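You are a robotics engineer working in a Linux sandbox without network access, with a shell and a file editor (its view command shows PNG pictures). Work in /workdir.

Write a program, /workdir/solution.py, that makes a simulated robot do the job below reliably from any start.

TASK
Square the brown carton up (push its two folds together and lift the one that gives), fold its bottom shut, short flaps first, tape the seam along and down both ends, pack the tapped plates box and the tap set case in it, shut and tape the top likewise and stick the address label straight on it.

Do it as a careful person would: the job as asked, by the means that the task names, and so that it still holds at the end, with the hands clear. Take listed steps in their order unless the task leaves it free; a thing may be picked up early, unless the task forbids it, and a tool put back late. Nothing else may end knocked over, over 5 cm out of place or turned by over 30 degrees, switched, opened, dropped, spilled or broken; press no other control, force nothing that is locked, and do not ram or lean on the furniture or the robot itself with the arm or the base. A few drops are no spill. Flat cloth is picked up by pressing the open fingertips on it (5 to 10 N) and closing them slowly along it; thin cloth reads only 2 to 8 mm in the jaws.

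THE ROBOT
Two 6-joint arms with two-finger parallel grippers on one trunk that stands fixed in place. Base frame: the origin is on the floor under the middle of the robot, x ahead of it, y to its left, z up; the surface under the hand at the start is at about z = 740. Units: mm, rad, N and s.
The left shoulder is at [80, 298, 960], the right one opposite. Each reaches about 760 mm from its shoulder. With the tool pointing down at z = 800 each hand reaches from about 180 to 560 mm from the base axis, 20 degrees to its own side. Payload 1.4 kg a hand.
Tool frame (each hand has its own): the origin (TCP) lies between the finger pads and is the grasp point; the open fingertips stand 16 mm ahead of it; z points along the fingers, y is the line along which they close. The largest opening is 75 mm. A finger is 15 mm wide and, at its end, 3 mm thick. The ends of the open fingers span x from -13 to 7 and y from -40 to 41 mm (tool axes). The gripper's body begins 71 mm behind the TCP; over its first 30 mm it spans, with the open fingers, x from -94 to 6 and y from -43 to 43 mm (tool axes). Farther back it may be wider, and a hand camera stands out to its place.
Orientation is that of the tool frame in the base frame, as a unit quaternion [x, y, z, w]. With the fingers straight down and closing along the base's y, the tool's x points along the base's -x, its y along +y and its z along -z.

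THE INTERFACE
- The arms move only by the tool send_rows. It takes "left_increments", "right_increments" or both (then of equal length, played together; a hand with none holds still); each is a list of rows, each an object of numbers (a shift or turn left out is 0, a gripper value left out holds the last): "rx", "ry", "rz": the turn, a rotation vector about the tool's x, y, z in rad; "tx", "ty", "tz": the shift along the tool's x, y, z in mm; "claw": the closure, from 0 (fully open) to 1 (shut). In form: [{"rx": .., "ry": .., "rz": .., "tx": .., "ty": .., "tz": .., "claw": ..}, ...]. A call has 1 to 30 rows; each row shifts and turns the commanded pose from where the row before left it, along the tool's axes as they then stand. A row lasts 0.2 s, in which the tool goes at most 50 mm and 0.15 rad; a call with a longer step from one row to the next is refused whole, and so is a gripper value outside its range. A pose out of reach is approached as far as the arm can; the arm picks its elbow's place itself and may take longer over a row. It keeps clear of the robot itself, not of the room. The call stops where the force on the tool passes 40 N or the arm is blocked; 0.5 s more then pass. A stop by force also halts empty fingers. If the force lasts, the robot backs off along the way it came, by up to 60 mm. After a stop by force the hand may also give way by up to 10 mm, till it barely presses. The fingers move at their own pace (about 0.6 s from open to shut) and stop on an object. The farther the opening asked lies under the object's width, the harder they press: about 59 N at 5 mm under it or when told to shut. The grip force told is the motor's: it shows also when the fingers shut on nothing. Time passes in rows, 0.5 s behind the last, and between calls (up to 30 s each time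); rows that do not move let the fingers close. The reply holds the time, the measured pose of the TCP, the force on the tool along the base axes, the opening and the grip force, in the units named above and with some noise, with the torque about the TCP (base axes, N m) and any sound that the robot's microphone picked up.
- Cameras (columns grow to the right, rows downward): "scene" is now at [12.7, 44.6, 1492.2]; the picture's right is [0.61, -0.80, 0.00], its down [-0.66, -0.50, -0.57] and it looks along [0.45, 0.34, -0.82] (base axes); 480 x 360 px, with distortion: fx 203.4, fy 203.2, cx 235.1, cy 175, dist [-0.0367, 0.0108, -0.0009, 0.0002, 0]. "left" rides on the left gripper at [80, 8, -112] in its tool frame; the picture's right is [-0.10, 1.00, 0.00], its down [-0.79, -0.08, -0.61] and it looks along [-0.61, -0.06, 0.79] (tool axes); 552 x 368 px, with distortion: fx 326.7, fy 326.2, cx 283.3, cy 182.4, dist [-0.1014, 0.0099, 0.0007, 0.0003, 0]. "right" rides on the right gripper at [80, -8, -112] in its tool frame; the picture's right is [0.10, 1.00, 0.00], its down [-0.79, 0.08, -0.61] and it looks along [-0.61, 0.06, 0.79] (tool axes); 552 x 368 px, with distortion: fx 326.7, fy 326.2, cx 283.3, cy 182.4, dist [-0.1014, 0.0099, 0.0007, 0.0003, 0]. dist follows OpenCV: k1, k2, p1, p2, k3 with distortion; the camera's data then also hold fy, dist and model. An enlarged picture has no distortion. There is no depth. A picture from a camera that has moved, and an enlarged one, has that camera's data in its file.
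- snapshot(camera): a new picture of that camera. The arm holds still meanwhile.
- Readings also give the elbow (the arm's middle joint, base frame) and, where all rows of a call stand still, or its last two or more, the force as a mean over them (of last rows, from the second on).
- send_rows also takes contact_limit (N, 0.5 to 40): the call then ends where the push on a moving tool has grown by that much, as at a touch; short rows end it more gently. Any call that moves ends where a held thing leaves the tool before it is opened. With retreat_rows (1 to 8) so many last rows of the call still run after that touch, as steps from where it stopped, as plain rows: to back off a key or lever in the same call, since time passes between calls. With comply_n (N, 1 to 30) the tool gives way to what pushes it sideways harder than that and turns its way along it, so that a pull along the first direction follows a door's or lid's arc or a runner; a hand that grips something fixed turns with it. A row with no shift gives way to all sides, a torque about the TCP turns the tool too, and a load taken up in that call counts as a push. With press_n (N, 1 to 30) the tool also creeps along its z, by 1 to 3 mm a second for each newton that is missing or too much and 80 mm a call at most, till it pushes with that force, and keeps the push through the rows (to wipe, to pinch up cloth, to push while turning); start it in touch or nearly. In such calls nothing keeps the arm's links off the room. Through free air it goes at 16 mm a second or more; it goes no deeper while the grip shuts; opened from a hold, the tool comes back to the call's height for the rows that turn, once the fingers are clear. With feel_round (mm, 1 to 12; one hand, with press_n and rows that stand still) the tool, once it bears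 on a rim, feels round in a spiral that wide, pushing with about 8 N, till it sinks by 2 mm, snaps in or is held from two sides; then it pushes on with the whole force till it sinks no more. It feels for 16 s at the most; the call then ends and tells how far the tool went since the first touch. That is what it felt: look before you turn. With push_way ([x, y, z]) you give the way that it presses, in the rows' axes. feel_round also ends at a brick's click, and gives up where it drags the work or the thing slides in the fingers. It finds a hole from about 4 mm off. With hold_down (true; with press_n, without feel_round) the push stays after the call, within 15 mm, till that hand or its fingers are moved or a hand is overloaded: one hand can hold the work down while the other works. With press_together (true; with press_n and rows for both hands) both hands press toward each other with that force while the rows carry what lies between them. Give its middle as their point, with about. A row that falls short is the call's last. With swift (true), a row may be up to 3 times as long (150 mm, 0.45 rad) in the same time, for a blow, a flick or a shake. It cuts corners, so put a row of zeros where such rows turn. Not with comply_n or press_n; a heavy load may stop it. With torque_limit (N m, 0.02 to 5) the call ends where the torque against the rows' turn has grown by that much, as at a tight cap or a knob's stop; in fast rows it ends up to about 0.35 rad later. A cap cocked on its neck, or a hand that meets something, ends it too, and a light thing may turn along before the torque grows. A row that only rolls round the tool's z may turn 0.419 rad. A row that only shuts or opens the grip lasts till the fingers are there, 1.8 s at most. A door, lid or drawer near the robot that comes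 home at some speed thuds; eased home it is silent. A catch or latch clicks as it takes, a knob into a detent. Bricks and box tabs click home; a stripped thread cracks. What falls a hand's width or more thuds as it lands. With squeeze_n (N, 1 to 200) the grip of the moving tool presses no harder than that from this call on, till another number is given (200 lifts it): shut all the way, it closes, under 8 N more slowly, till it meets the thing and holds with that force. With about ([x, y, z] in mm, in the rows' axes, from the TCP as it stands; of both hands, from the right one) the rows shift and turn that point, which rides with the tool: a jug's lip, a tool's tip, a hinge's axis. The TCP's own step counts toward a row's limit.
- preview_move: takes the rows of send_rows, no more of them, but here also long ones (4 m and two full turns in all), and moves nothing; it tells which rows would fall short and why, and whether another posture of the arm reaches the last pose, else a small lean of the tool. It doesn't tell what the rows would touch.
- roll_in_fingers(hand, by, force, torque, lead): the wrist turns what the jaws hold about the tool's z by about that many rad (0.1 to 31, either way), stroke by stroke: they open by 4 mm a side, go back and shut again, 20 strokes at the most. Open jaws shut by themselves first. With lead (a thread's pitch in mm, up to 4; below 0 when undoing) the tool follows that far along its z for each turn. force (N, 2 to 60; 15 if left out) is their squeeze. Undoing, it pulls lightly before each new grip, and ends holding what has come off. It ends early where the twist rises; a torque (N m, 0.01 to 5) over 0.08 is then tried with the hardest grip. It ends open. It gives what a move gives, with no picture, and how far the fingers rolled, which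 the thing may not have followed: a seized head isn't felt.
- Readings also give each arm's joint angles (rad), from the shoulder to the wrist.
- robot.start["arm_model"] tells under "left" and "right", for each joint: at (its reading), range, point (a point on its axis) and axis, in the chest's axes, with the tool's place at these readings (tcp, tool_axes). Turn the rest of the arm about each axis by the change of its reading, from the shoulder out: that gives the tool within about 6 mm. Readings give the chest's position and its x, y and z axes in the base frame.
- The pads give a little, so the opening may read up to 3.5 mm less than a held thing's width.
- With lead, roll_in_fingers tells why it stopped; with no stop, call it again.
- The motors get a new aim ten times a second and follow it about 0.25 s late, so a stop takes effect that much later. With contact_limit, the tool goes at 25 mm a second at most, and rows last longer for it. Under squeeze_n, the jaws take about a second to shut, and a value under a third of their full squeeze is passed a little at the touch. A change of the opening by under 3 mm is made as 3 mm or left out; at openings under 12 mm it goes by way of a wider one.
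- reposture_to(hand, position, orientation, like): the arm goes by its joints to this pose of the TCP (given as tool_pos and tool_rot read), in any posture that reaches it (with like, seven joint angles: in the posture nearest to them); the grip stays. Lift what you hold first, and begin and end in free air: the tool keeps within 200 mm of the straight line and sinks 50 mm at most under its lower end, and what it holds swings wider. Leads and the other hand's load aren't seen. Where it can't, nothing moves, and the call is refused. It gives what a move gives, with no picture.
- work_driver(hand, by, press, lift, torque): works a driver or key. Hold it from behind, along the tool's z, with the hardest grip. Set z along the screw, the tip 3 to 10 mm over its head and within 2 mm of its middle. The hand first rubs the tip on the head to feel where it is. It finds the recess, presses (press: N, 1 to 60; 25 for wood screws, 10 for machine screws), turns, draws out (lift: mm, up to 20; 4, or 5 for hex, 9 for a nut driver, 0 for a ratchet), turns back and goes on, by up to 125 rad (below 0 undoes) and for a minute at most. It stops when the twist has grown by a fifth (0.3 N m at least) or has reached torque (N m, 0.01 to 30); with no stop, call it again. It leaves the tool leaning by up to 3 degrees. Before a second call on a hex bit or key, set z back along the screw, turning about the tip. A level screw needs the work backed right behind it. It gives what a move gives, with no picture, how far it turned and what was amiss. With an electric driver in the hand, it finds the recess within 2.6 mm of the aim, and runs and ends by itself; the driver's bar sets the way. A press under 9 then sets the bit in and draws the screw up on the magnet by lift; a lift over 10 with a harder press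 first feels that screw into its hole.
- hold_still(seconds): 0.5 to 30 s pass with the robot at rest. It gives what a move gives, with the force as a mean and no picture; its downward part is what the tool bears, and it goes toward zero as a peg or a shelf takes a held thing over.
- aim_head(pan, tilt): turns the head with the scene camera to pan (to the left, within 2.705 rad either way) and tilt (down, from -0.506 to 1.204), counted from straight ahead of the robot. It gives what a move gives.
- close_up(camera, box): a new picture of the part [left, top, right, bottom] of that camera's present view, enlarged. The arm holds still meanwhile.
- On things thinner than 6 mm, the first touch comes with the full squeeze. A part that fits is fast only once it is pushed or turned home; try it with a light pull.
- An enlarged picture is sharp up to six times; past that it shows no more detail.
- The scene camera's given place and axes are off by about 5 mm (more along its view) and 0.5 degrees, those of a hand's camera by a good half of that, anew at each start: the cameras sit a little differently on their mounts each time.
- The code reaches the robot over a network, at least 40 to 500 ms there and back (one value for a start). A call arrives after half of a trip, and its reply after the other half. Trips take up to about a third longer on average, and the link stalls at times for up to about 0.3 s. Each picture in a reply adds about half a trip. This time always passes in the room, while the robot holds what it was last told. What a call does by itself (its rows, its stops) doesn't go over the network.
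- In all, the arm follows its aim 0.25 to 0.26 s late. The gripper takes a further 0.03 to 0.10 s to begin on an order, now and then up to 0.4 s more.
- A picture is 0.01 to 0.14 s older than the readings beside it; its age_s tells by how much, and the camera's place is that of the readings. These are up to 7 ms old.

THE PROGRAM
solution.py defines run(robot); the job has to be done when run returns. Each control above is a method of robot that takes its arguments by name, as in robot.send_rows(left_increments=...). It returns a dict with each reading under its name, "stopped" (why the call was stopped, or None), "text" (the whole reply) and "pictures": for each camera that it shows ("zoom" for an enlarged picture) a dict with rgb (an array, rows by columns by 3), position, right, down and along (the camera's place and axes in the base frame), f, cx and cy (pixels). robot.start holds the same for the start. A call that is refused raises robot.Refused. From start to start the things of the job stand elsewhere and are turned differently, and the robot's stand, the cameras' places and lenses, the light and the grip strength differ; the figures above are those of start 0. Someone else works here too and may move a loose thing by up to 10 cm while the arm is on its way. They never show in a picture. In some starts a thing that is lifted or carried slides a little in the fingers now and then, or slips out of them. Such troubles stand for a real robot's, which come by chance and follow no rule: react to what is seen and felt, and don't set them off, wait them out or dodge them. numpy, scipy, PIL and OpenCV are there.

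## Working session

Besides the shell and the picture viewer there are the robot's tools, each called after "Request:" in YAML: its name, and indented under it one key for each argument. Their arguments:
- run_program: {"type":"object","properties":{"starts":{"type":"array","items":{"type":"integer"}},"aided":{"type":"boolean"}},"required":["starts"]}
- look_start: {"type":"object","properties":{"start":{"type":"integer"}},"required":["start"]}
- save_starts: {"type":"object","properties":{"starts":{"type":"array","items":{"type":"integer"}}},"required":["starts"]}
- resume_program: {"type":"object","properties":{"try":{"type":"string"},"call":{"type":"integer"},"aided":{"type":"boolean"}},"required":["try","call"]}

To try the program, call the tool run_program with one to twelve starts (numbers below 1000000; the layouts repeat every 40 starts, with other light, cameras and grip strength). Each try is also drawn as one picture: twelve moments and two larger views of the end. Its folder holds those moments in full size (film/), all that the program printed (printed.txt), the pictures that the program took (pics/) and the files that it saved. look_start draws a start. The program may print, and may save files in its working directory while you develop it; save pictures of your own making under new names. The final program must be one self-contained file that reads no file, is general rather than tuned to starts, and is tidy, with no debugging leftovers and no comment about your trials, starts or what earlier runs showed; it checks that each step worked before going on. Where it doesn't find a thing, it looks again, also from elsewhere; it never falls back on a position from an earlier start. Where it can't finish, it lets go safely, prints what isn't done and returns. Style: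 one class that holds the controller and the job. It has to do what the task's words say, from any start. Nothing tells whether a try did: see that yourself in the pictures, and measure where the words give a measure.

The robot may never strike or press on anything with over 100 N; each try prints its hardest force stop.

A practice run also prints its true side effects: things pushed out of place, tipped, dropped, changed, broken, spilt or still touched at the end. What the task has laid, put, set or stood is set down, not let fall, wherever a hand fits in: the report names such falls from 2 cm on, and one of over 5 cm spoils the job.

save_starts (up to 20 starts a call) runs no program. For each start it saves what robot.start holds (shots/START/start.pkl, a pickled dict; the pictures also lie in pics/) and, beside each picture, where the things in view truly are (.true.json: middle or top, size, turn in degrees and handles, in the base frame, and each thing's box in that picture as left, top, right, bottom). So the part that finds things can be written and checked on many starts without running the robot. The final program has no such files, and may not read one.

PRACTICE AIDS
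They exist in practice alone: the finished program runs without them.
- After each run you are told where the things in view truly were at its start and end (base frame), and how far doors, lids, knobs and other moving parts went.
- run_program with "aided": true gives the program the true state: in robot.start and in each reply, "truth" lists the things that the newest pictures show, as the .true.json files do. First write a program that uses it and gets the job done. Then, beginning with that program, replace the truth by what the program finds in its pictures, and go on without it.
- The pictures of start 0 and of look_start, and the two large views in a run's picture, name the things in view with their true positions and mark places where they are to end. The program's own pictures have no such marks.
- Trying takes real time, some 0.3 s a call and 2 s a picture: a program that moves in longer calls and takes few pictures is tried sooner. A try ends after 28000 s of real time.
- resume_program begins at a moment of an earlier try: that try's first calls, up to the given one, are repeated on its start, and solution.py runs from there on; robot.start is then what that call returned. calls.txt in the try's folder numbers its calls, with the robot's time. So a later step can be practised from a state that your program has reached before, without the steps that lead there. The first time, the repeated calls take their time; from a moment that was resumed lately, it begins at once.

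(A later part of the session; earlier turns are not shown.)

```bash
cd /workdir && mkdir -p tools view && cat > tools/mont.py <<'EOF'
import pickle,sys,numpy as np,cv2
ims=[]
for s in range(int(sys.argv[1]),int(sys.argv[2])):
    d=pickle.load(open(f'shots/{s}/start.pkl','rb'))
    im=d['pictures']['scene']['rgb'][:,:,::-1].copy()
    cv2.putText(im,str(s),(5,25),0,0.9,(0,255,255),2)
    ims.append(im)
rows=[np.hstack(ims[i:i+3]) for i in range(0,len(ims),3)]
cv2.imwrite('view/m.png',np.vstack(rows))
EOF
python3 tools/mont.py 0 9; python3 -c "
import json,pickle,glob
for s in range(20):
    d=pickle.load(open(f'shots/{s}/start.pkl','rb'))
    T={}
    for f in glob.glob(f'shots/{s}/pics/*.true.json'):
        for t in json.load(open(f))['things']: T[t['name']]=t
    print('==',s,d['left_tool_pos'],d['right_tool_pos'],d['head pan, tilt'],d['chest position'])
    for n,t in T.items():
        if 'flap' in n: continue
        print('   ',n,t.get('centre',t.get('top')),t.get('size'),t.get('yaw'),t.get('pivot'),t.get('now'))
"; python3 -c "
import numpy,scipy,cv2,PIL;print(numpy.__version__,scipy.__version__,cv2.__version__,PIL.__version__)"; python3 -c "import mujoco"; python3 -c "import matplotlib"; which gcc g++ cc
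```

```text
== 0 [280.6, 277.7, 1000.3] [272.7, -20.0, 955.4] [0.651, 0.967] [0.1, 0.1, 959.9]
    brown carton [467.0, 84.0, 742.0] [200.0, 91.0, 4.0] -106.0 None None
    tapped plates box [304.0, 335.0, 762.0] [100.0, 52.0, 45.0] 59.0 None None
    brown carton inside [429.0, 95.0, 813.0] [188.0, 128.0] -106.0 None None
    tap set case [484.0, 260.0, 754.0] [125.0, 50.0, 28.0] 171.0 None None
    address label [638.0, 216.0, 815.0] [76.0, 114.0, 0.0] -59.0 None None
    brown carton back wall [429.0, -51.0, 751.0] None None [401.0, -147.0, 749.0] 178.0
    brown carton left wall [475.0, 113.0, 748.0] None None [456.0, 45.0, 749.0] 2.0
    thick washer [213.0, 501.0, 774.0] [24.0, 24.0, 4.0] 0.0 None None
    jig parts board [183.0, 615.0, 759.0] [120.0, 290.0, 38.0] 0.0 None None
    label feeder [660.0, 229.0, 777.0] [120.0, 118.0, 75.0] -59.0 None None
== 1 [375.4, 204.5, 955.8] [260.6, -79.8, 994.0] [0.248, 1.016] [0.1, 0.2, 959.8]
    brown carton [423.0, -47.0, 742.0] [200.0, 91.0, 4.0] -80.0 None None
    tapped plates box [333.0, 189.0, 762.0] [100.0, 52.0, 45.0] -58.0 None None
    brown carton inside [384.0, -54.0, 813.0] [188.0, 128.0] -80.0 None None
    tap set case [476.0, 280.0, 754.0] [125.0, 50.0, 28.0] -118.0 None None
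    address label [607.0, 229.0, 815.0] [76.0, 114.0, 0.0] -92.0 None None
    brown carton left wall [418.0, -18.0, 748.0] None None [430.0, -87.0, 749.0] 2.0
    label feeder [633.0, 227.0, 777.0] [120.0, 118.0, 75.0] -92.0 None None
    brown carton back wall [446.0, -185.0, 751.0] None None [463.0, -284.0, 749.0] 178.0
    red tape gun [431.0, -356.0, 769.0] [307.0, 125.0, 58.0] 13.0 None None
    leaflet [695.0, -73.0, 873.0] [420.0, 193.0, 265.0] -91.0 None None
== 2 [308.6, 245.7, 1005.6] [272.0, -33.3, 955.7] [0.15, 1.018] [0.0, -0.1, 960.0]
    brown carton [378.0, -17.0, 742.0] [200.0, 91.0, 4.0] -93.0 None None
    tapped plates box [326.0, 169.0, 762.0] [100.0, 52.0, 45.0] -92.0 None None
    brown carton inside [339.0, -15.0, 813.0] [188.0, 128.0] -93.0 None None
    tap set case [424.0, 304.0, 754.0] [125.0, 50.0, 28.0] -127.0 None None
    address label [584.0, 254.0, 815.0] [76.0, 114.0, 0.0] -79.0 None None
    brown carton left wall [380.0, 13.0, 748.0] None None [376.0, -57.0, 749.0] 2.0
    brown carton back wall [371.0, -157.0, 751.0] None None [365.0, -257.0, 749.0] 178.0
    label feeder [610.0, 259.0, 777.0] [120.0, 118.0, 75.0] -79.0 None None
    leaflet [688.0, -75.0, 873.0] [420.0, 193.0, 265.0] -90.0 None None
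    red tape gun [451.0, -382.0, 769.0] [307.0, 125.0, 58.0] 12.0 None None
== 3 [318.5, 534.0, 955.9] [316.4, -106.4, 984.4] [0.192, 1.054] [0.1, -0.0, 959.9]
    brown carton [389.0, -120.0, 742.0] [200.0, 91.0, 4.0] -83.0 None None
    tapped plates box [368.0, 230.0, 762.0] [100.0, 52.0, 45.0] 86.0 None None
    brown carton inside [349.0, -125.0, 813.0] [188.0, 128.0] -83.0 None None
    tap set case [467.0, 98.0, 754.0] [125.0, 50.0, 28.0] -8.0 None None
    address label [495.0, 268.0, 815.0] [76.0, 114.0, 0.0] -94.0 None None
    knurled thumb nut [213.0, 508.0, 773.0] [27.0, 27.0, 20.0] 0.0 None None
    thick washer [213.0, 451.0, 774.0] [24.0, 24.0, 4.0] 0.0 None None
    jig parts board [183.0, 565.0, 759.0] [120.0, 290.0, 38.0] 0.0 None None
    brown carton left wall [385.0, -90.0, 748.0] None None [393.0, -160.0, 749.0] 2.0
    brown carton back wall [406.0, -259.0, 751.0] None None [418.0, -358.0, 749.0] 178.0
== 4 [317.8, 295.4, 955.4] [273.7, -2.8, 955.6] [0.37, 0.918] [0.0, 0.2, 960.0]
    brown carton [361.0, 48.0, 742.0] [200.0, 91.0, 4.0] -57.0 None None
    tapped plates box [264.0, 300.0, 762.0] [100.0, 52.0, 45.0] 23.0 None None
    brown carton inside [327.0, 27.0, 813.0] [188.0, 128.0] -57.0 None None
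    tap set case [441.0, 233.0, 754.0] [125.0, 50.0, 28.0] 19.0 None None
    address label [570.0, 259.0, 815.0] [76.0, 114.0, 0.0] -96.0 None None
    brown carton left wall [344.0, 74.0, 748.0] None None [382.0, 15.0, 749.0] 2.0
    brown carton back wall [436.0, -70.0, 751.0] None None [490.0, -154.0, 749.0] 178.0
    label feeder [596.0, 256.0, 777.0] [120.0, 118.0, 75.0] -96.0 None None
    knurled thumb nut [103.0, 558.0, 773.0] [27.0, 27.0, 20.0] 0.0 None None
    jig parts board [133.0, 615.0, 759.0] [120.0, 290.0, 38.0] 0.0 None None
== 5 [380.2, 197.8, 955.6] [263.0, -72.0, 985.6] [0.042, 1.047] [0.1, -0.2, 960.1]
    brown carton [443.0, -65.0, 742.0] [200.0, 91.0, 4.0] -84.0 None None
    tapped plates box [319.0, 178.0, 762.0] [100.0, 52.0, 45.0] 157.0 None None
    brown carton inside [404.0, -69.0, 813.0] [188.0, 128.0] -84.0 None None
    tap set case [498.0, 132.0, 754.0] [125.0, 50.0, 28.0] 133.0 None None
    address label [625.0, 240.0, 815.0] [76.0, 114.0, 0.0] -73.0 None None
    brown carton left wall [440.0, -35.0, 748.0] None None [448.0, -105.0, 749.0] 2.0
    label feeder [650.0, 247.0, 777.0] [120.0, 118.0, 75.0] -73.0 None None
    brown carton back wall [459.0, -204.0, 751.0] None None [470.0, -303.0, 749.0] 178.0
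    knurled thumb nut [153.0, 508.0, 773.0] [27.0, 27.0, 20.0] 0.0 None None
    red tape gun [478.0, -390.0, 769.0] [307.0, 125.0, 58.0] 6.0 None None
== 6 [217.6, 502.1, 996.7] [270.9, -41.0, 955.5] [0.384, 1.056] [0.0, -0.1, 960.0]
    brown carton [438.0, -6.0, 742.0] [200.0, 91.0, 4.0] -116.0 None None
    tapped plates box [354.0, 160.0, 762.0] [100.0, 52.0, 45.0] 7.0 None None
    brown carton inside [402.0, 11.0, 813.0] [188.0, 128.0] -116.0 None None
    tap set case [444.0, 295.0, 754.0] [125.0, 50.0, 28.0] 121.0 None None
    address label [560.0, 257.0, 815.0] [76.0, 114.0, 0.0] -104.0 None None
    thick washer [163.0, 501.0, 774.0] [24.0, 24.0, 4.0] 0.0 None None
    knurled thumb nut [163.0, 558.0, 773.0] [27.0, 27.0, 20.0] 0.0 None None
    brown carton back wall [377.0, -132.0, 751.0] None None [333.0, -222.0, 749.0] 178.0
    drill bush [163.0, 615.0, 759.0] [21.0, 21.0, 28.0] 0.0 None None
    jig parts board [133.0, 615.0, 759.0] [120.0, 290.0, 38.0] 0.0 None None
    brown carton left wall [451.0, 21.0, 748.0] None None [420.0, -42.0, 749.0] 2.0
== 7 [339.1, 201.3, 955.6] [267.4, -57.9, 977.8] [0.271, 1.052] [-0.2, 0.3, 960.0]
    brown carton [401.0, -75.0, 742.0] [200.0, 91.0, 4.0] -66.0 None None
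    tapped plates box [383.0, 286.0, 762.0] [100.0, 52.0, 45.0] -43.0 None None
    brown carton inside [365.0, -91.0, 813.0] [188.0, 128.0] -66.0 None None
    tap set case [412.0, 140.0, 754.0] [125.0, 50.0, 28.0] 93.0 None None
    address label [622.0, 166.0, 815.0] [76.0, 114.0, 0.0] -92.0 None None
    brown carton left wall [389.0, -47.0, 748.0] None None [417.0, -111.0, 749.0] 2.0
    brown carton back wall [458.0, -202.0, 751.0] None None [499.0, -293.0, 749.0] 178.0
    thick washer [213.0, 451.0, 774.0] [24.0, 24.0, 4.0] 0.0 None None
    label feeder [648.0, 165.0, 777.0] [120.0, 118.0, 75.0] -92.0 None None
    jig parts board [183.0, 565.0, 759.0] [120.0, 290.0, 38.0] 0.0 None None
== 8 [328.9, 219.5, 955.6] [262.3, -77.5, 1007.1] [0.106, 0.979] [0.1, 0.1, 960.0]
    brown carton [465.0, -12.0, 742.0] [200.0, 91.0, 4.0] -78.0 None None
    tapped plates box [410.0, 183.0, 762.0] [100.0, 52.0, 45.0] -92.0 None None
    brown carton inside [426.0, -20.0, 813.0] [188.0, 128.0] -78.0 None None
    tap set case [519.0, 269.0, 754.0] [125.0, 50.0, 28.0] 76.0 None None
    address label [623.0, 200.0, 815.0] [76.0, 114.0, 0.0] -76.0 None None
    thick washer [213.0, 451.0, 774.0] [24.0, 24.0, 4.0] 0.0 None None
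    brown carton left wall [459.0, 17.0, 748.0] None None [473.0, -51.0, 749.0] 2.0
    brown carton back wall [494.0, -149.0, 751.0] None None [515.0, -247.0, 749.0] 178.0
    label feeder [648.0, 206.0, 777.0] [120.0, 118.0, 75.0] -76.0 None None
    jig parts board [183.0, 565.0, 759.0] [120.0, 290.0, 38.0] 0.0 None None
== 9 [326.5, 221.1, 955.7] [324.2, -79.1, 955.9] [0.335, 1.018] [0.2, 0.2, 959.9]
    brown carton [415.0, -1.0, 742.0] [200.0, 91.0, 4.0] -78.0 None None
    tapped plates box [341.0, 169.0, 762.0] [100.0, 52.0, 45.0] -154.0 None None
    brown carton inside [376.0, -9.0, 813.0] [188.0, 128.0] -78.0 None None
    tap set case [483.0, 289.0, 754.0] [125.0, 50.0, 28.0] 62.0 None None
    address label [600.0, 253.0, 815.0] [76.0, 114.0, 0.0] -74.0 None None
    brown carton back wall [445.0, -138.0, 751.0] None None [466.0, -235.0, 749.0] 178.0
    brown carton left wall [408.0, 29.0, 748.0] None None [423.0, -40.0, 749.0] 2.0
    label feeder [625.0, 261.0, 777.0] [120.0, 118.0, 75.0] -74.0 None None
    leaflet [685.0, -57.0, 873.0] [420.0, 193.0, 265.0] -92.0 None None
    red tape gun [441.0, -381.0, 769.0] [307.0, 125.0, 58.0] 8.0 None None
== 10 [288.6, 169.0, 1019.6] [359.0, -163.3, 955.7] [0.019, 1.002] [-0.1, -0.1, 960.1]
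    brown carton [462.0, -60.0, 742.0] [200.0, 91.0, 4.0] -90.0 None None
    tapped plates box [397.0, 123.0, 762.0] [100.0, 52.0, 45.0] -177.0 None None
    brown carton inside [422.0, -60.0, 813.0] [188.0, 128.0] -90.0 None None
    tap set case [545.0, 78.0, 754.0] [125.0, 50.0, 28.0] 6.0 None None
    address label [622.0, 190.0, 815.0] [76.0, 114.0, 0.0] -90.0 None None
    brown carton back wall [462.0, -200.0, 751.0] None None [462.0, -300.0, 749.0] 178.0
    brown carton left wall [462.0, -30.0, 748.0] None None [462.0, -100.0, 749.0] 2.0
    red tape gun [501.0, -426.0, 769.0] [307.0, 125.0, 58.0] 10.0 None None
    thick washer [213.0, 451.0, 774.0] [24.0, 24.0, 4.0] 0.0 None None
    leaflet [741.0, -130.0, 873.0] [420.0, 193.0, 265.0] -90.0 None None
== 11 [334.2, 212.6, 955.3] [321.2, -91.7, 955.7] [0.232, 1.051] [0.0, 0.0, 959.9]
    brown carton [349.0, -44.0, 742.0] [200.0, 91.0, 4.0] -65.0 None None
    tapped plates box [333.0, 181.0, 762.0] [100.0, 52.0, 45.0] -59.0 None None
    brown carton inside [314.0, -61.0, 813.0] [188.0, 128.0] -65.0 None None
    tap set case [497.0, 253.0, 754.0] [125.0, 50.0, 28.0] 60.0 None None
    address label [610.0, 261.0, 815.0] [76.0, 114.0, 0.0] -83.0 None None
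    brown carton left wall [337.0, -17.0, 748.0] None None [367.0, -80.0, 749.0] 2.0
    brown carton back wall [409.0, -170.0, 751.0] None None [452.0, -261.0, 749.0] 178.0
    label feeder [636.0, 264.0, 777.0] [120.0, 118.0, 75.0] -83.0 None None
    leaflet [658.0, -51.0, 873.0] [420.0, 193.0, 265.0] -89.0 None None
    red tape gun [445.0, -385.0, 769.0] [307.0, 125.0, 58.0] 9.0 None None
== 12 [354.8, 173.5, 955.8] [325.5, -76.5, 956.0] [0.159, 1.009] [0.1, 0.1, 960.0]
    brown carton [456.0, -53.0, 742.0] [200.0, 91.0, 4.0] -97.0 None None
    tapped plates box [302.0, 198.0, 762.0] [100.0, 52.0, 45.0] 4.0 None None
    brown carton inside [416.0, -48.0, 813.0] [188.0, 128.0] -97.0 None None
    tap set case [518.0, 185.0, 754.0] [125.0, 50.0, 28.0] -92.0 None None
    address label [650.0, 175.0, 815.0] [76.0, 114.0, 0.0] -86.0 None None
    brown carton left wall [459.0, -23.0, 748.0] None None [451.0, -93.0, 749.0] 2.0
    brown carton back wall [439.0, -192.0, 751.0] None None [427.0, -291.0, 749.0] 178.0
    label feeder [676.0, 176.0, 777.0] [120.0, 118.0, 75.0] -86.0 None None
    red tape gun [490.0, -380.0, 769.0] [307.0, 125.0, 58.0] 0.0 None None
    knurled thumb nut [153.0, 508.0, 773.0] [27.0, 27.0, 20.0] 0.0 None None
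== 13 [377.2, 233.9, 955.2] [308.7, -126.6, 955.8] [-0.007, 1.068] [0.1, -0.1, 959.9]
    brown carton [425.0, -72.0, 742.0] [200.0, 91.0, 4.0] -85.0 None None
    tapped plates box [343.0, 181.0, 762.0] [100.0, 52.0, 45.0] 148.0 None None
    brown carton inside [385.0, -76.0, 813.0] [188.0, 128.0] -85.0 None None
    tap set case [448.0, 189.0, 754.0] [125.0, 50.0, 28.0] -93.0 None None
    address label [546.0, 237.0, 815.0] [76.0, 114.0, 0.0] -91.0 None None
    brown carton left wall [422.0, -42.0, 748.0] None None [428.0, -112.0, 749.0] 2.0
    brown carton back wall [437.0, -212.0, 751.0] None None [446.0, -311.0, 749.0] 178.0
    label feeder [572.0, 237.0, 777.0] [120.0, 118.0, 75.0] -91.0 None None
    knurled thumb nut [153.0, 508.0, 773.0] [27.0, 27.0, 20.0] 0.0 None None
    red tape gun [481.0, -420.0, 769.0] [307.0, 125.0, 58.0] 17.0 None None
== 14 [292.2, 160.7, 992.7] [321.5, -90.5, 955.6] [0.01, 1.023] [0.1, 0.1, 960.1]
    brown carton [462.0, -60.0, 742.0] [200.0, 91.0, 4.0] -90.0 None None
    tapped plates box [384.0, 226.0, 762.0] [100.0, 52.0, 45.0] 10.0 None None
    brown carton inside [422.0, -60.0, 813.0] [188.0, 128.0] -90.0 None None
    tap set case [507.0, 114.0, 754.0] [125.0, 50.0, 28.0] 71.0 None None
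    address label [622.0, 190.0, 815.0] [76.0, 114.0, 0.0] -90.0 None None
    brown carton left wall [462.0, -30.0, 748.0] None None [462.0, -100.0, 749.0] 2.0
    brown carton back wall [462.0, -200.0, 751.0] None None [462.0, -300.0, 749.0] 178.0
    thick washer [213.0, 451.0, 774.0] [24.0, 24.0, 4.0] 0.0 None None
    label feeder [648.0, 190.0, 777.0] [120.0, 118.0, 75.0] -90.0 None None
    red tape gun [501.0, -426.0, 769.0] [307.0, 125.0, 58.0] 10.0 None None
== 15 [318.0, 234.5, 955.6] [318.2, -102.6, 955.8] [0.155, 0.962] [-0.1, -0.0, 960.0]
    brown carton [490.0, -61.0, 742.0] [200.0, 91.0, 4.0] -82.0 None None
    tapped plates box [375.0, 273.0, 762.0] [100.0, 52.0, 45.0] 103.0 None None
    brown carton inside [451.0, -66.0, 813.0] [188.0, 128.0] -82.0 None None
    tap set case [520.0, 302.0, 754.0] [125.0, 50.0, 28.0] -92.0 None None
    address label [681.0, 176.0, 815.0] [76.0, 114.0, 0.0] -97.0 None None
    brown carton left wall [486.0, -31.0, 748.0] None None [496.0, -100.0, 749.0] 2.0
    brown carton back wall [511.0, -199.0, 751.0] None None [526.0, -298.0, 749.0] 178.0
    thick washer [213.0, 451.0, 774.0] [24.0, 24.0, 4.0] 0.0 None None
    knurled thumb nut [213.0, 508.0, 773.0] [27.0, 27.0, 20.0] 0.0 None None
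    red tape gun [470.0, -397.0, 769.0] [307.0, 125.0, 58.0] 7.0 None None
== 16 [315.3, 237.2, 1003.3] [269.4, -43.8, 955.8] [0.229, 0.991] [0.1, -0.1, 960.0]
    brown carton [399.0, 14.0, 742.0] [200.0, 91.0, 4.0] -84.0 None None
    tapped plates box [394.0, 205.0, 762.0] [100.0, 52.0, 45.0] -32.0 None None
    brown carton inside [359.0, 10.0, 813.0] [188.0, 128.0] -84.0 None None
    tap set case [391.0, 370.0, 754.0] [125.0, 50.0, 28.0] -168.0 None None
    address label [637.0, 281.0, 815.0] [76.0, 114.0, 0.0] -65.0 None None
    brown carton left wall [396.0, 44.0, 748.0] None None [402.0, -26.0, 749.0] 2.0
    brown carton back wall [412.0, -125.0, 751.0] None None [422.0, -225.0, 749.0] 178.0
    thick washer [213.0, 501.0, 774.0] [24.0, 24.0, 4.0] 0.0 None None
    label feeder [661.0, 292.0, 777.0] [120.0, 118.0, 75.0] -65.0 None None
    leaflet [695.0, -21.0, 873.0] [420.0, 193.0, 265.0] -88.0 None None
== 17 [318.1, 231.5, 982.7] [270.0, -39.5, 955.7] [-0.115, 0.981] [-0.1, -0.1, 960.1]
    brown carton [372.0, -23.0, 742.0] [200.0, 91.0, 4.0] -84.0 None None
    tapped plates box [286.0, 150.0, 762.0] [100.0, 52.0, 45.0] 138.0 None None
    brown carton inside [333.0, -27.0, 813.0] [188.0, 128.0] -84.0 None None
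    tap set case [483.0, 198.0, 754.0] [125.0, 50.0, 28.0] 113.0 None None
    address label [612.0, 228.0, 815.0] [76.0, 114.0, 0.0] -96.0 None None
    brown carton left wall [369.0, 7.0, 748.0] None None [377.0, -63.0, 749.0] 2.0
    brown carton back wall [387.0, -162.0, 751.0] None None [398.0, -262.0, 749.0] 178.0
    thick washer [213.0, 451.0, 774.0] [24.0, 24.0, 4.0] 0.0 None None
    knurled thumb nut [213.0, 508.0, 773.0] [27.0, 27.0, 20.0] 0.0 None None
    label feeder [638.0, 225.0, 777.0] [120.0, 118.0, 75.0] -96.0 None None
== 18 [300.4, 550.7, 956.0] [311.6, -119.8, 982.6] [0.021, 0.791] [-0.0, 0.1, 959.9]
    tapped plates box [501.0, 128.0, 762.0] [100.0, 52.0, 45.0] 142.0 None None
    brown carton inside [416.0, -58.0, 813.0] [188.0, 128.0] -74.0 None None
    tap set case [524.0, 285.0, 754.0] [125.0, 50.0, 28.0] 79.0 None None
    address label [631.0, 167.0, 815.0] [76.0, 114.0, 0.0] -78.0 None None
    knurled thumb nut [213.0, 508.0, 773.0] [27.0, 27.0, 20.0] 0.0 None None
    drill bush [213.0, 565.0, 759.0] [21.0, 21.0, 28.0] 0.0 None None
    thick washer [213.0, 451.0, 774.0] [24.0, 24.0, 4.0] 0.0 None None
    jig parts board [183.0, 565.0, 759.0] [120.0, 290.0, 38.0] 0.0 None None
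    brown carton left wall [446.0, -18.0, 748.0] None None [465.0, -85.0, 749.0] 2.0
    brown carton back wall [493.0, -181.0, 751.0] None None [521.0, -278.0, 749.0] 178.0
== 19 [330.2, 218.7, 1004.5] [266.8, -59.3, 955.8] [0.176, 1.054] [-0.1, -0.0, 959.9]
    brown carton [412.0, -10.0, 742.0] [200.0, 91.0, 4.0] -90.0 None None
    tapped plates box [283.0, 189.0, 762.0] [100.0, 52.0, 45.0] 40.0 None None
    brown carton inside [372.0, -10.0, 813.0] [188.0, 128.0] -90.0 None None
    tap set case [418.0, 320.0, 754.0] [125.0, 50.0, 28.0] 0.0 None None
    address label [572.0, 240.0, 815.0] [76.0, 114.0, 0.0] -90.0 None None
    brown carton left wall [412.0, 20.0, 748.0] None None [412.0, -50.0, 749.0] 2.0
    brown carton back wall [412.0, -150.0, 751.0] None None [412.0, -250.0, 749.0] 178.0
    label feeder [598.0, 240.0, 777.0] [120.0, 118.0, 75.0] -90.0 None None
    red tape gun [451.0, -376.0, 769.0] [307.0, 125.0, 58.0] 10.0 None None
    thick washer [103.0, 501.0, 774.0] [24.0, 24.0, 4.0] 0.0 None None
2.3.5 1.16.1 4.12.0 12.3.0Traceback (most recent call last):
  File "<string>", line 1, in <module>
    import matplotlib
ModuleNotFoundError: No module named 'matplotlib'
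which: no gcc in (/usr/local/sbin:/usr/local/bin:/usr/sbin:/usr/bin:/sbin:/bin)
which: no g++ in (/usr/local/sbin:/usr/local/bin:/usr/sbin:/usr/bin:/sbin:/bin)
which: no cc in (/usr/local/sbin:/usr/local/bin:/usr/sbin:/usr/bin:/sbin:/bin)
```

View /workdir/view/m.png

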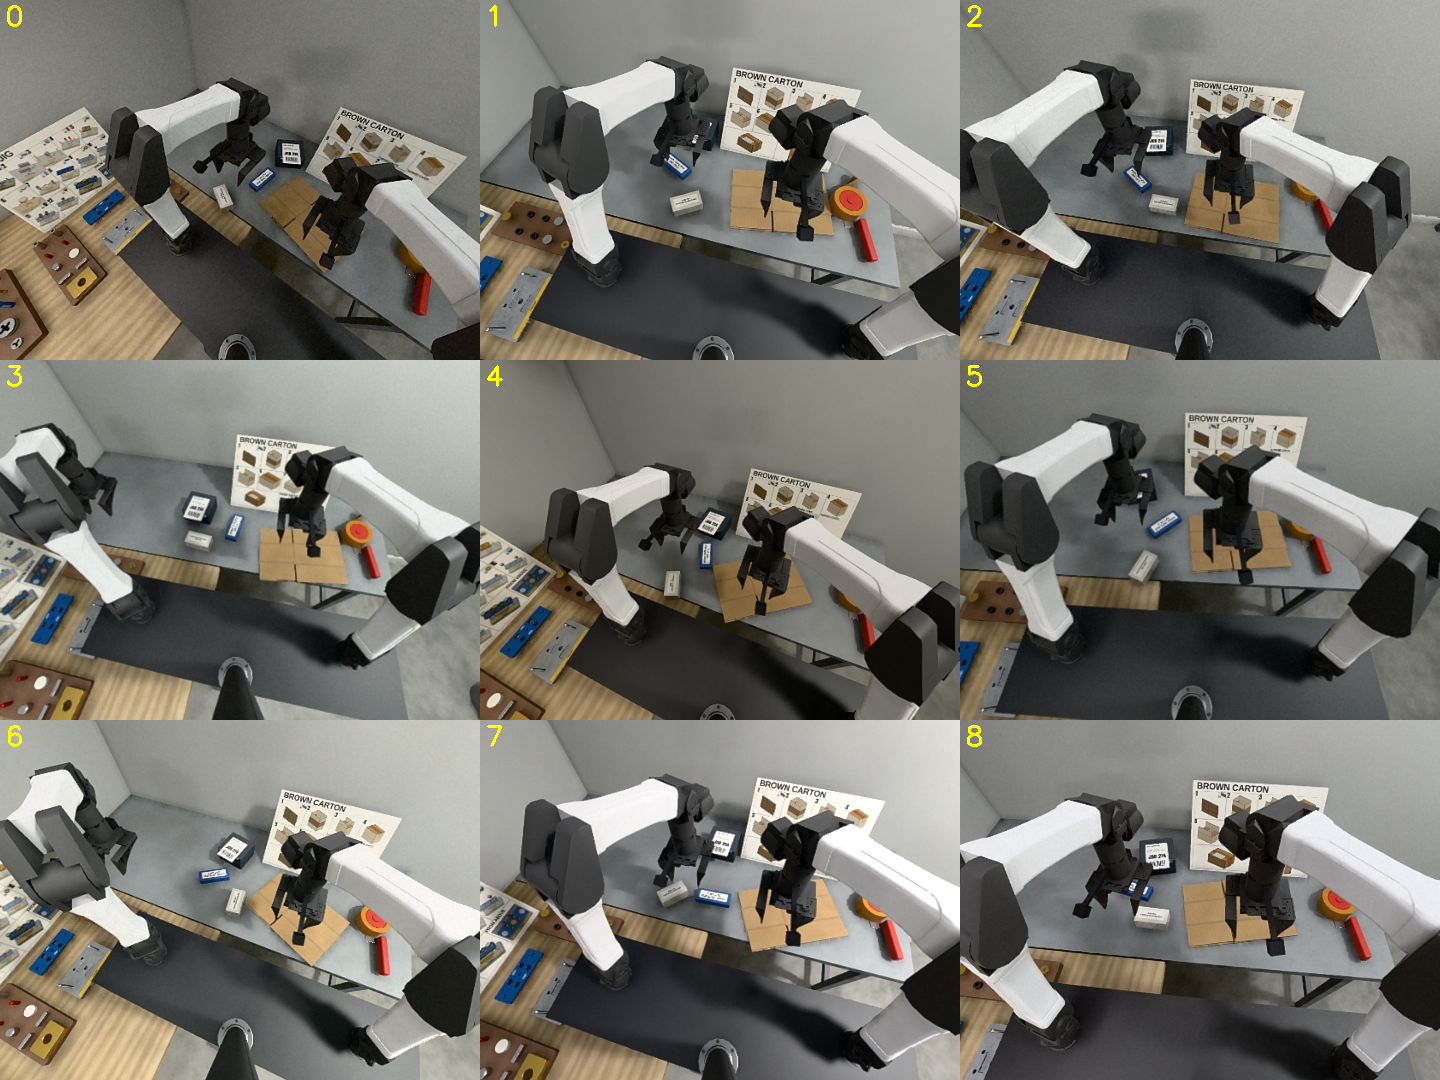

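```bash
cd /workdir && python3 -c "import mujoco; print(mujoco.__version__)"; cat > solution.py <<'EOF'
import numpy as np, cv2, json, pickle
def run(robot):
    print(json.dumps(robot.start.get('truth')))
    r=robot.send_rows(left_increments=[{'ty':40,'tz':-15,'tx':8}]*7,right_increments=[{'ty':-48,'tz':-12}]*7)
    print(r['text'])
    r=robot.send_rows(right_increments=[{'ty':-40}]*4)
    r=robot.aim_head(pan=0,tilt=0.9)
    print(r['text']); print(r.keys(), r['pictures'].keys())
    r=robot.snapshot(camera='scene')
    print(json.dumps(r.get('truth')))
    p=r['pictures']['scene']
    def proj(X):
        d=np.array(X)-p['position']
        return p['cx']+p['f']*d@p['right']/(d@p['along']),p['cy']+p['f']*d@p['down']/(d@p['along'])
    T={t['name']:t for t in r['truth']}
    for n,w in (('leaflet',80),('red tape gun',55),('brown carton back wall',80),('label feeder',40),('tap set case',40),('tapped plates box',40)):
        u,v=proj(T[n]['centre'])
        z=robot.close_up(camera='scene',box=[u-w,v-w*.75,u+w,v+w*.75])
        print(n,z['text'][-200:],{k:(v if k!='rgb' else v.shape) for k,v in z['pictures']['zoom'].items()})
    u,v=proj(T['leaflet']['centre'])
    for du in (-35,35):
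        for dv in (-22,22):
            z=robot.close_up(camera='scene',box=[u+du-40,v+dv-30,u+du+40,v+dv+30])
EOF
```

```text
3.10.0
```

Request:
run_program:
  starts: [19]
  aided: true

```text
start 19: the program crashed; ended at 5 s after 4 calls; force stops 0; side effects: none; picture: runs/003_start19/film.png
truly, at the start (base frame, mm): brown carton middle [412.0, -10.0, 742.0], turned -90.0 degrees; tapped plates box middle [283.0, 189.0, 762.0], turned 40.0 degrees; brown carton inside top [372.0, -10.0, 813.0], turned -90.0 degrees; tap set case middle [418.0, 320.0, 754.0], turned 0.0 degrees; address label middle [572.0, 240.0, 815.0], turned -90.0 degrees; brown carton front bottom flap middle [331.0, -10.0, 742.0], turned to 0.0 degrees (shut 90.0, open 0.0); brown carton back bottom flap middle [331.0, -150.0, 751.0], turned to 0.0 degrees (shut 90.0, open 0.0); brown carton left bottom flap middle [335.0, 20.0, 748.0], turned to 0.0 degrees (shut 90.0, open 0.0); brown carton left wall middle [412.0, 20.0, 748.0], turned to 2.0 degrees (shut 90.0, open 0.0); brown carton back wall middle [412.0, -150.0, 751.0], turned to 178.0 degrees (shut 90.0, open 0.0); brown carton left top flap middle [489.0, 20.0, 748.0], turned to 0.0 degrees (shut 90.0, open 0.0); brown carton front top flap middle [493.0, -10.0, 742.0], turned to 0.0 degrees (shut 90.0, open 0.0); brown carton back top flap middle [493.0, -150.0, 751.0], turned to 0.0 degrees (shut 90.0, open 0.0); label feeder middle [598.0, 240.0, 777.0], turned -90.0 degrees; red tape gun middle [451.0, -376.0, 769.0], turned 10.0 degrees; thick washer middle [103.0, 501.0, 774.0], turned 0.0 degrees
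truly, at the end (base frame, mm): brown carton middle [412.0, -10.0, 742.0], turned -90.0 degrees; tapped plates box middle [283.0, 189.0, 762.0], turned 40.0 degrees; brown carton inside top [372.0, -10.0, 813.0], turned -90.0 degrees; tap set case middle [418.0, 320.0, 754.0], turned 0.0 degrees; address label middle [572.0, 240.0, 815.0], turned -90.0 degrees; red tape gun middle [451.0, -376.0, 769.0], turned 10.0 degrees; brown carton right bottom flap middle [334.0, -180.0, 744.0], turned to -0.0 degrees (shut 90.0, open 0.0); brown carton back bottom flap middle [331.0, -150.0, 751.0], turned to 0.0 degrees (shut 90.0, open 0.0); brown carton right wall middle [412.0, -180.0, 744.0], turned to 2.0 degrees (shut 90.0, open 0.0); brown carton back wall middle [412.0, -150.0, 751.0], turned to 178.0 degrees (shut 90.0, open 0.0); brown carton right top flap middle [489.0, -180.0, 744.0], turned to -0.0 degrees (shut 90.0, open 0.0); label feeder middle [598.0, 240.0, 777.0], turned -90.0 degrees; brown carton back top flap middle [493.0, -150.0, 751.0], turned to 0.0 degrees (shut 90.0, open 0.0); brown carton left bottom flap middle [335.0, 20.0, 748.0], turned to 0.0 degrees (shut 90.0, open 0.0); brown carton left wall middle [412.0, 20.0, 748.0], turned to 2.0 degrees (shut 90.0, open 0.0); knurled thumb nut middle [103.0, 558.0, 773.0], turned 0.0 degrees
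truly, parts that move: brown carton front bottom flap turns from 90 (shut) to 0 (open) degrees: 0 at the start, 0 to 0 on the way, 0 at the end; brown carton back bottom flap turns from 90 (shut) to 0 (open) degrees: 0 at the start, 0 to 0 on the way, 0 at the end; brown carton left bottom flap turns from 90 (shut) to 0 (open) degrees: 0 at the start, 0 to 0 on the way, 0 at the end; brown carton left wall turns from 90 (shut) to 0 (open) degrees: 2 at the start, 2 to 2 on the way, 2 at the end; brown carton back wall turns from 90 (shut) to 0 (open) degrees: 178 at the start, 178 to 178 on the way, 178 at the end; brown carton left top flap turns from 90 (shut) to 0 (open) degrees: 0 at the start, 0 to 0 on the way, 0 at the end; brown carton front top flap turns from 90 (shut) to 0 (open) degrees: 0 at the start, 0 to 0 on the way, 0 at the end; brown carton back top flap turns from 90 (shut) to 0 (open) degrees: 0 at the start, 0 to 0 on the way, 0 at the end
": 0, "foot_top_z": [740.0, 768.0]}, {"name": "address label", "centre": [572.0, 240.0, 815.0], "size": [76.0, 114.0, 0.0], "yaw": -90.0, "tilt": 0, "foot_top_z": [814.0, 816.0]}, {"name": "red tape gun", "centre": [451.0, -376.0, 769.0], "size": [307.0, 125.0, 58.0], "yaw": 10.0, "tilt": 0, "foot_top_z": [740.0, 798.0], "handles": [[362.0, -409.0, 769.0]]}, {"name": "brown carton back bottom flap", "centre": [331.0, -150.0, 751.0], "handles": [[303.0, -182.0, 751.0]], "moves": "turns", "axis": [0.0, -1.0, 0.0], "pivot": [366.0, -150.0, 751.0], "now": 0.0, "shut_open": [90.0, 0.0]}, {"name": "brown carton back wall", "centre": [412.0, -150.0, 751.0], "moves": "turns", "axis": [-1.0, 0.0, 0.0], "pivot": [412.0, -250.0, 749.0], "now": 178.0, "shut_open": [90.0, 0.0]}, {"name": "label feeder", "centre": [598.0, 240.0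, 777.0], "size": [120.0, 118.0, 75.0], "yaw": -90.0, "tilt": 0, "foot_top_z": [740.0, 815.0]}, {"name": "brown carton back top flap", "centre": [493.0, -150.0, 751.0], "handles": [[521.0, -150.0, 751.0]], "moves": "turns", "axis": [0.0, 1.0, 0.0], "pivot": [458.0, -150.0, 751.0], "now": 0.0, "shut_open": [90.0, 0.0]}, {"name": "brown carton left bottom flap", "centre": [335.0, 20.0, 748.0], "handles": [[307.0, -2.0, 749.0]], "moves": "turns", "axis": [0.0, -1.0, 0.03], "pivot": [370.0, 20.0, 748.0], "now": 0.0, "shut_open": [90.0, 0.0]}, {"name": "brown carton left wall", "centre": [412.0, 20.0, 748.0], "moves": "turns", "axis": [-1.0, 0.0, 0.0], "pivot": [412.0, -50.0, 749.0], "now": 2.0, "shut_open": [90.0, 0.0]}, {"name": "knurled thumb nut", "centre": [103.0, 558.0, 773.0], "size": [27.0, 27.0, 20.0], "yaw": 0.0, "tilt": 0, "foot_top_z": [763.0, 783.0]}, {"name": "brown carton front bottom flap", "centre": [331.0, -10.0, 742.0], "handles": [[303.0, 22.0, 742.0]], "moves": "turns", "axis": [0.0, 1.0, 0.0], "pivot": [366.0, -10.0, 742.0], "now": 0.0, "shut_open": [90.0, 0.0]}, {"name": "brown carton left top flap", "centre": [489.0, 20.0, 748.0], "handles": [[517.0, 20.0, 748.0]], "moves": "turns", "axis": [0.0, 1.0, -0.03], "pivot": [454.0, 20.0, 748.0], "now": 0.0, "shut_open": [90.0, 0.0]}]
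Traceback (most recent call last):
  File "solution.py", line 17, in run
    u,v=proj(T[n]['centre'])
             ~^^^
KeyError: 'leaflet'
```

```bash
cd /workdir && sed -i "s/    T={t\['name'\]:t for t in r\['truth'\]}/    T={t['name']:t for t in r['truth']}; T['leaflet']={'centre':[690,-80,873]}/; /print(json.dumps/d" solution.py && cat solution.py | head -20; ls runs/003_start19 runs/003_start19/*; cat runs/003_start19/calls.txt
```

```text
import numpy as np, cv2, json, pickle
def run(robot):
    r=robot.send_rows(left_increments=[{'ty':40,'tz':-15,'tx':8}]*7,right_increments=[{'ty':-48,'tz':-12}]*7)
    print(r['text'])
    r=robot.send_rows(right_increments=[{'ty':-40}]*4)
    r=robot.aim_head(pan=0,tilt=0.9)
    print(r['text']); print(r.keys(), r['pictures'].keys())
    r=robot.snapshot(camera='scene')
    p=r['pictures']['scene']
    def proj(X):
        d=np.array(X)-p['position']
        return p['cx']+p['f']*d@p['right']/(d@p['along']),p['cy']+p['f']*d@p['down']/(d@p['along'])
    T={t['name']:t for t in r['truth']}; T['leaflet']={'centre':[690,-80,873]}
    for n,w in (('leaflet',80),('red tape gun',55),('brown carton back wall',80),('label feeder',40),('tap set case',40),('tapped plates box',40)):
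        u,v=proj(T[n]['centre'])
        z=robot.close_up(camera='scene',box=[u-w,v-w*.75,u+w,v+w*.75])
        print(n,z['text'][-200:],{k:(v if k!='rgb' else v.shape) for k,v in z['pictures']['zoom'].items()})
    u,v=proj(T['leaflet']['centre'])
    for du in (-35,35):
        for dv in (-22,22):
runs/003_start19/calls.txt
runs/003_start19/film.png
runs/003_start19/printed.txt
runs/003_start19/solution.py

runs/003_start19:
calls.txt
film
film.png
pics
printed.txt
solution.py

runs/003_start19/film:
00_0s.png
01_0s.png
02_0s.png
03_5s.png
04_5s.png
05_5s.png
06_5s.png
07_5s.png
08_5s.png
09_5s.png
10_5s.png
11_5s.png

runs/003_start19/pics:
000_left.json
000_left.png
000_right.json
000_right.png
000_scene.json
000_scene.png
004_scene.json
004_scene.png
1 1.3 s send_rows
2 2.8 s send_rows
3 4.3 s aim_head
4 4.6 s snapshot
```

Request:
run_program:
  starts: [19]
  aided: true

```text
start 19: the program ran to its end; ended at 9 s after 14 calls; force stops 0; side effects: none; picture: runs/004_start19/film.png
truly, at the start (base frame, mm): brown carton middle [412.0, -10.0, 742.0], turned -90.0 degrees; tapped plates box middle [283.0, 189.0, 762.0], turned 40.0 degrees; brown carton inside top [372.0, -10.0, 813.0], turned -90.0 degrees; tap set case middle [418.0, 320.0, 754.0], turned 0.0 degrees; address label middle [572.0, 240.0, 815.0], turned -90.0 degrees; brown carton front bottom flap middle [331.0, -10.0, 742.0], turned to 0.0 degrees (shut 90.0, open 0.0); brown carton back bottom flap middle [331.0, -150.0, 751.0], turned to 0.0 degrees (shut 90.0, open 0.0); brown carton left bottom flap middle [335.0, 20.0, 748.0], turned to 0.0 degrees (shut 90.0, open 0.0); brown carton left wall middle [412.0, 20.0, 748.0], turned to 2.0 degrees (shut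 90.0, open 0.0); brown carton back wall middle [412.0, -150.0, 751.0], turned to 178.0 degrees (shut 90.0, open 0.0); brown carton left top flap middle [489.0, 20.0, 748.0], turned to 0.0 degrees (shut 90.0, open 0.0); brown carton front top flap middle [493.0, -10.0, 742.0], turned to 0.0 degrees (shut 90.0, open 0.0); brown carton back top flap middle [493.0, -150.0, 751.0], turned to 0.0 degrees (shut 90.0, open 0.0); label feeder middle [598.0, 240.0, 777.0], turned -90.0 degrees; red tape gun middle [451.0, -376.0, 769.0], turned 10.0 degrees; thick washer middle [103.0, 501.0, 774.0], turned 0.0 degrees
truly, at the end (base frame, mm): brown carton middle [412.0, -10.0, 742.0], turned -90.0 degrees; tapped plates box middle [283.0, 189.0, 762.0], turned 40.0 degrees; brown carton inside top [372.0, -10.0, 813.0], turned -90.0 degrees; tap set case middle [418.0, 320.0, 754.0], turned 0.0 degrees; address label middle [572.0, 240.0, 815.0], turned -90.0 degrees; red tape gun middle [451.0, -376.0, 769.0], turned 10.0 degrees; brown carton right bottom flap middle [334.0, -180.0, 744.0], turned to -0.0 degrees (shut 90.0, open 0.0); brown carton back bottom flap middle [331.0, -150.0, 751.0], turned to 0.0 degrees (shut 90.0, open 0.0); brown carton right wall middle [412.0, -180.0, 744.0], turned to 2.0 degrees (shut 90.0, open 0.0); brown carton back wall middle [412.0, -150.0, 751.0], turned to 178.0 degrees (shut 90.0, open 0.0); brown carton right top flap middle [489.0, -180.0, 744.0], turned to -0.0 degrees (shut 90.0, open 0.0); label feeder middle [598.0, 240.0, 777.0], turned -90.0 degrees; brown carton back top flap middle [493.0, -150.0, 751.0], turned to 0.0 degrees (shut 90.0, open 0.0); brown carton left bottom flap middle [335.0, 20.0, 748.0], turned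 to 0.0 degrees (shut 90.0, open 0.0); brown carton left wall middle [412.0, 20.0, 748.0], turned to 2.0 degrees (shut 90.0, open 0.0); knurled thumb nut middle [103.0, 558.0, 773.0], turned 0.0 degrees
truly, parts that move: brown carton front bottom flap turns from 90 (shut) to 0 (open) degrees: 0 at the start, 0 to 0 on the way, 0 at the end; brown carton back bottom flap turns from 90 (shut) to 0 (open) degrees: 0 at the start, 0 to 0 on the way, 0 at the end; brown carton left bottom flap turns from 90 (shut) to 0 (open) degrees: 0 at the start, 0 to 0 on the way, 0 at the end; brown carton left wall turns from 90 (shut) to 0 (open) degrees: 2 at the start, 2 to 2 on the way, 2 at the end; brown carton back wall turns from 90 (shut) to 0 (open) degrees: 178 at the start, 178 to 178 on the way, 178 at the end; brown carton left top flap turns from 90 (shut) to 0 (open) degrees: 0 at the start, 0 to 0 on the way, 0 at the end; brown carton front top flap turns from 90 (shut) to 0 (open) degrees: 0 at the start, 0 to 0 on the way, 0 at the end; brown carton back top flap turns from 90 (shut) to 0 (open) degrees: 0 at the start, 0 to 0 on the way, 0 at the end
, 0.0], [0.0, 1.0, 0.0], [0.0, 0.0, 1.0]]
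head pan, tilt: [0.0, 0.902]
dict_keys(['stopped', 'text', 'time_s', 'left_tool_pos', 'left_tool_rot', 'left_wrist_force', 'left_ft_torque', 'left_opening', 'left_grip_force', 'left_joint angles', 'left_elbow', 'right_tool_pos', 'right_tool_rot', 'right_wrist_force', 'right_ft_torque', 'right_opening', 'right_grip_force', 'right_joint angles', 'right_elbow', 'chest position', 'chest axes', 'head pan, tilt', 'truth', 'pictures']) dict_keys([])
leaflet 2.95 times; it has an f, cx and cy of its own {'position': array([  31.7,   -0. , 1497.2]), 'right': array([-9.e-04, -1.e+00,  0.e+00]), 'down': array([-7.843e-01,  7.000e-04, -6.204e-01]), 'along': array([ 6.204e-01, -5.000e-04, -7.843e-01]), 'f': 647.9, 'cx': 181.6, 'cy': 273.3, 'age_s': 0.034, 'rgb': (358, 480, 3)}
red tape gun 4.25 times; it has an f, cx and cy of its own {'position': array([  31.7,   -0. , 1497.2]), 'right': array([-9.e-04, -1.e+00,  0.e+00]), 'down': array([-7.843e-01,  7.000e-04, -6.204e-01]), 'along': array([ 6.204e-01, -5.000e-04, -7.843e-01]), 'f': 932.4, 'cx': -187.7, 'cy': 38.2, 'age_s': 0.035, 'rgb': (358, 480, 3)}
brown carton back wall 2.93 times; it has an f, cx and cy of its own {'position': array([  31.7,   -0. , 1497.2]), 'right': array([-9.e-04, -1.e+00,  0.e+00]), 'down': array([-7.843e-01,  7.000e-04, -6.204e-01]), 'along': array([ 6.204e-01, -5.000e-04, -7.843e-01]), 'f': 643.8, 'cx': 120.1, 'cy': 47.3, 'age_s': 0.036, 'rgb': (358, 480, 3)}
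label feeder 5.93 times; it has an f, cx and cy of its own {'position': array([  31.7,   -0. , 1497.2]), 'right': array([-9.e-04, -1.e+00,  0.e+00]), 'down': array([-7.843e-01,  7.000e-04, -6.204e-01]), 'along': array([ 6.204e-01, -5.000e-04, -7.843e-01]), 'f': 1300.4, 'cx': 583.5, 'cy': 174.5, 'age_s': 0.051, 'rgb': (358, 480, 3)}
tap set case 5.86 times; it has an f, cx and cy of its own {'position': array([  31.7,   -0. , 1497.2]), 'right': array([-9.e-04, -1.e+00,  0.e+00]), 'down': array([-7.843e-01,  7.000e-04, -6.204e-01]), 'along': array([ 6.204e-01, -5.000e-04, -7.843e-01]), 'f': 1285.8, 'cx': 747.0, 'cy': -72.1, 'age_s': 0.032, 'rgb': (358, 480, 3)}
tapped plates box 5.81 times; it has an f, cx and cy of its own {'position': array([  31.7,   -0. , 1497.2]), 'right': array([-9.e-04, -1.e+00,  0.e+00]), 'down': array([-7.843e-01,  7.000e-04, -6.204e-01]), 'along': array([ 6.204e-01, -5.000e-04, -7.843e-01]), 'f': 1275.0, 'cx': 573.8, 'cy': -277.6, 'age_s': 0.036, 'rgb': (358, 480, 3)}
```

```bash
cd /workdir && ls runs/004_start19/pics && cat > tools/tile.py <<'EOF'
import sys,cv2,numpy as np
# tile.py out cols scale files...
out,cols,sc=sys.argv[1],int(sys.argv[2]),float(sys.argv[3])
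ims=[]
for f in sys.argv[4:]:
    im=cv2.imread(f); im=cv2.resize(im,None,fx=sc,fy=sc,interpolation=cv2.INTER_CUBIC if sc>1 else cv2.INTER_AREA)
    p=f.split('/'); lab=(p[1].split('_')[-1]+' ' if len(p)>2 else '')+p[-1][:-4]
    cv2.putText(im,lab,(3,14),0,0.45,(0,0,0),3);cv2.putText(im,lab,(3,14),0,0.45,(0,255,255),1); ims.append(im)
H=max(i.shape[0] for i in ims);W=max(i.shape[1] for i in ims)
rows=(len(ims)+cols-1)//cols
M=np.zeros((rows*H,cols*W,3),np.uint8)
for k,i in enumerate(ims): M[k//cols*H:k//cols*H+i.shape[0],k%cols*W:k%cols*W+i.shape[1]]=i
cv2.imwrite(out,M)
EOF
python3 tools/tile.py view/a.png 2 1.5 runs/004_start19/pics/01[1-4]_zoom.png; python3 tools/tile.py view/b.png 3 1 runs/004_start19/pics/00[4-9]_*.png runs/004_start19/pics/010*.png
```

```text
000_left.json
000_left.png
000_right.json
000_right.png
000_scene.json
000_scene.png
004_scene.json
004_scene.png
005_zoom.json
005_zoom.png
006_zoom.json
006_zoom.png
007_zoom.json
007_zoom.png
008_zoom.json
008_zoom.png
009_zoom.json
009_zoom.png
010_zoom.json
010_zoom.png
011_zoom.json
011_zoom.png
012_zoom.json
012_zoom.png
013_zoom.json
013_zoom.png
014_zoom.json
014_zoom.png
```

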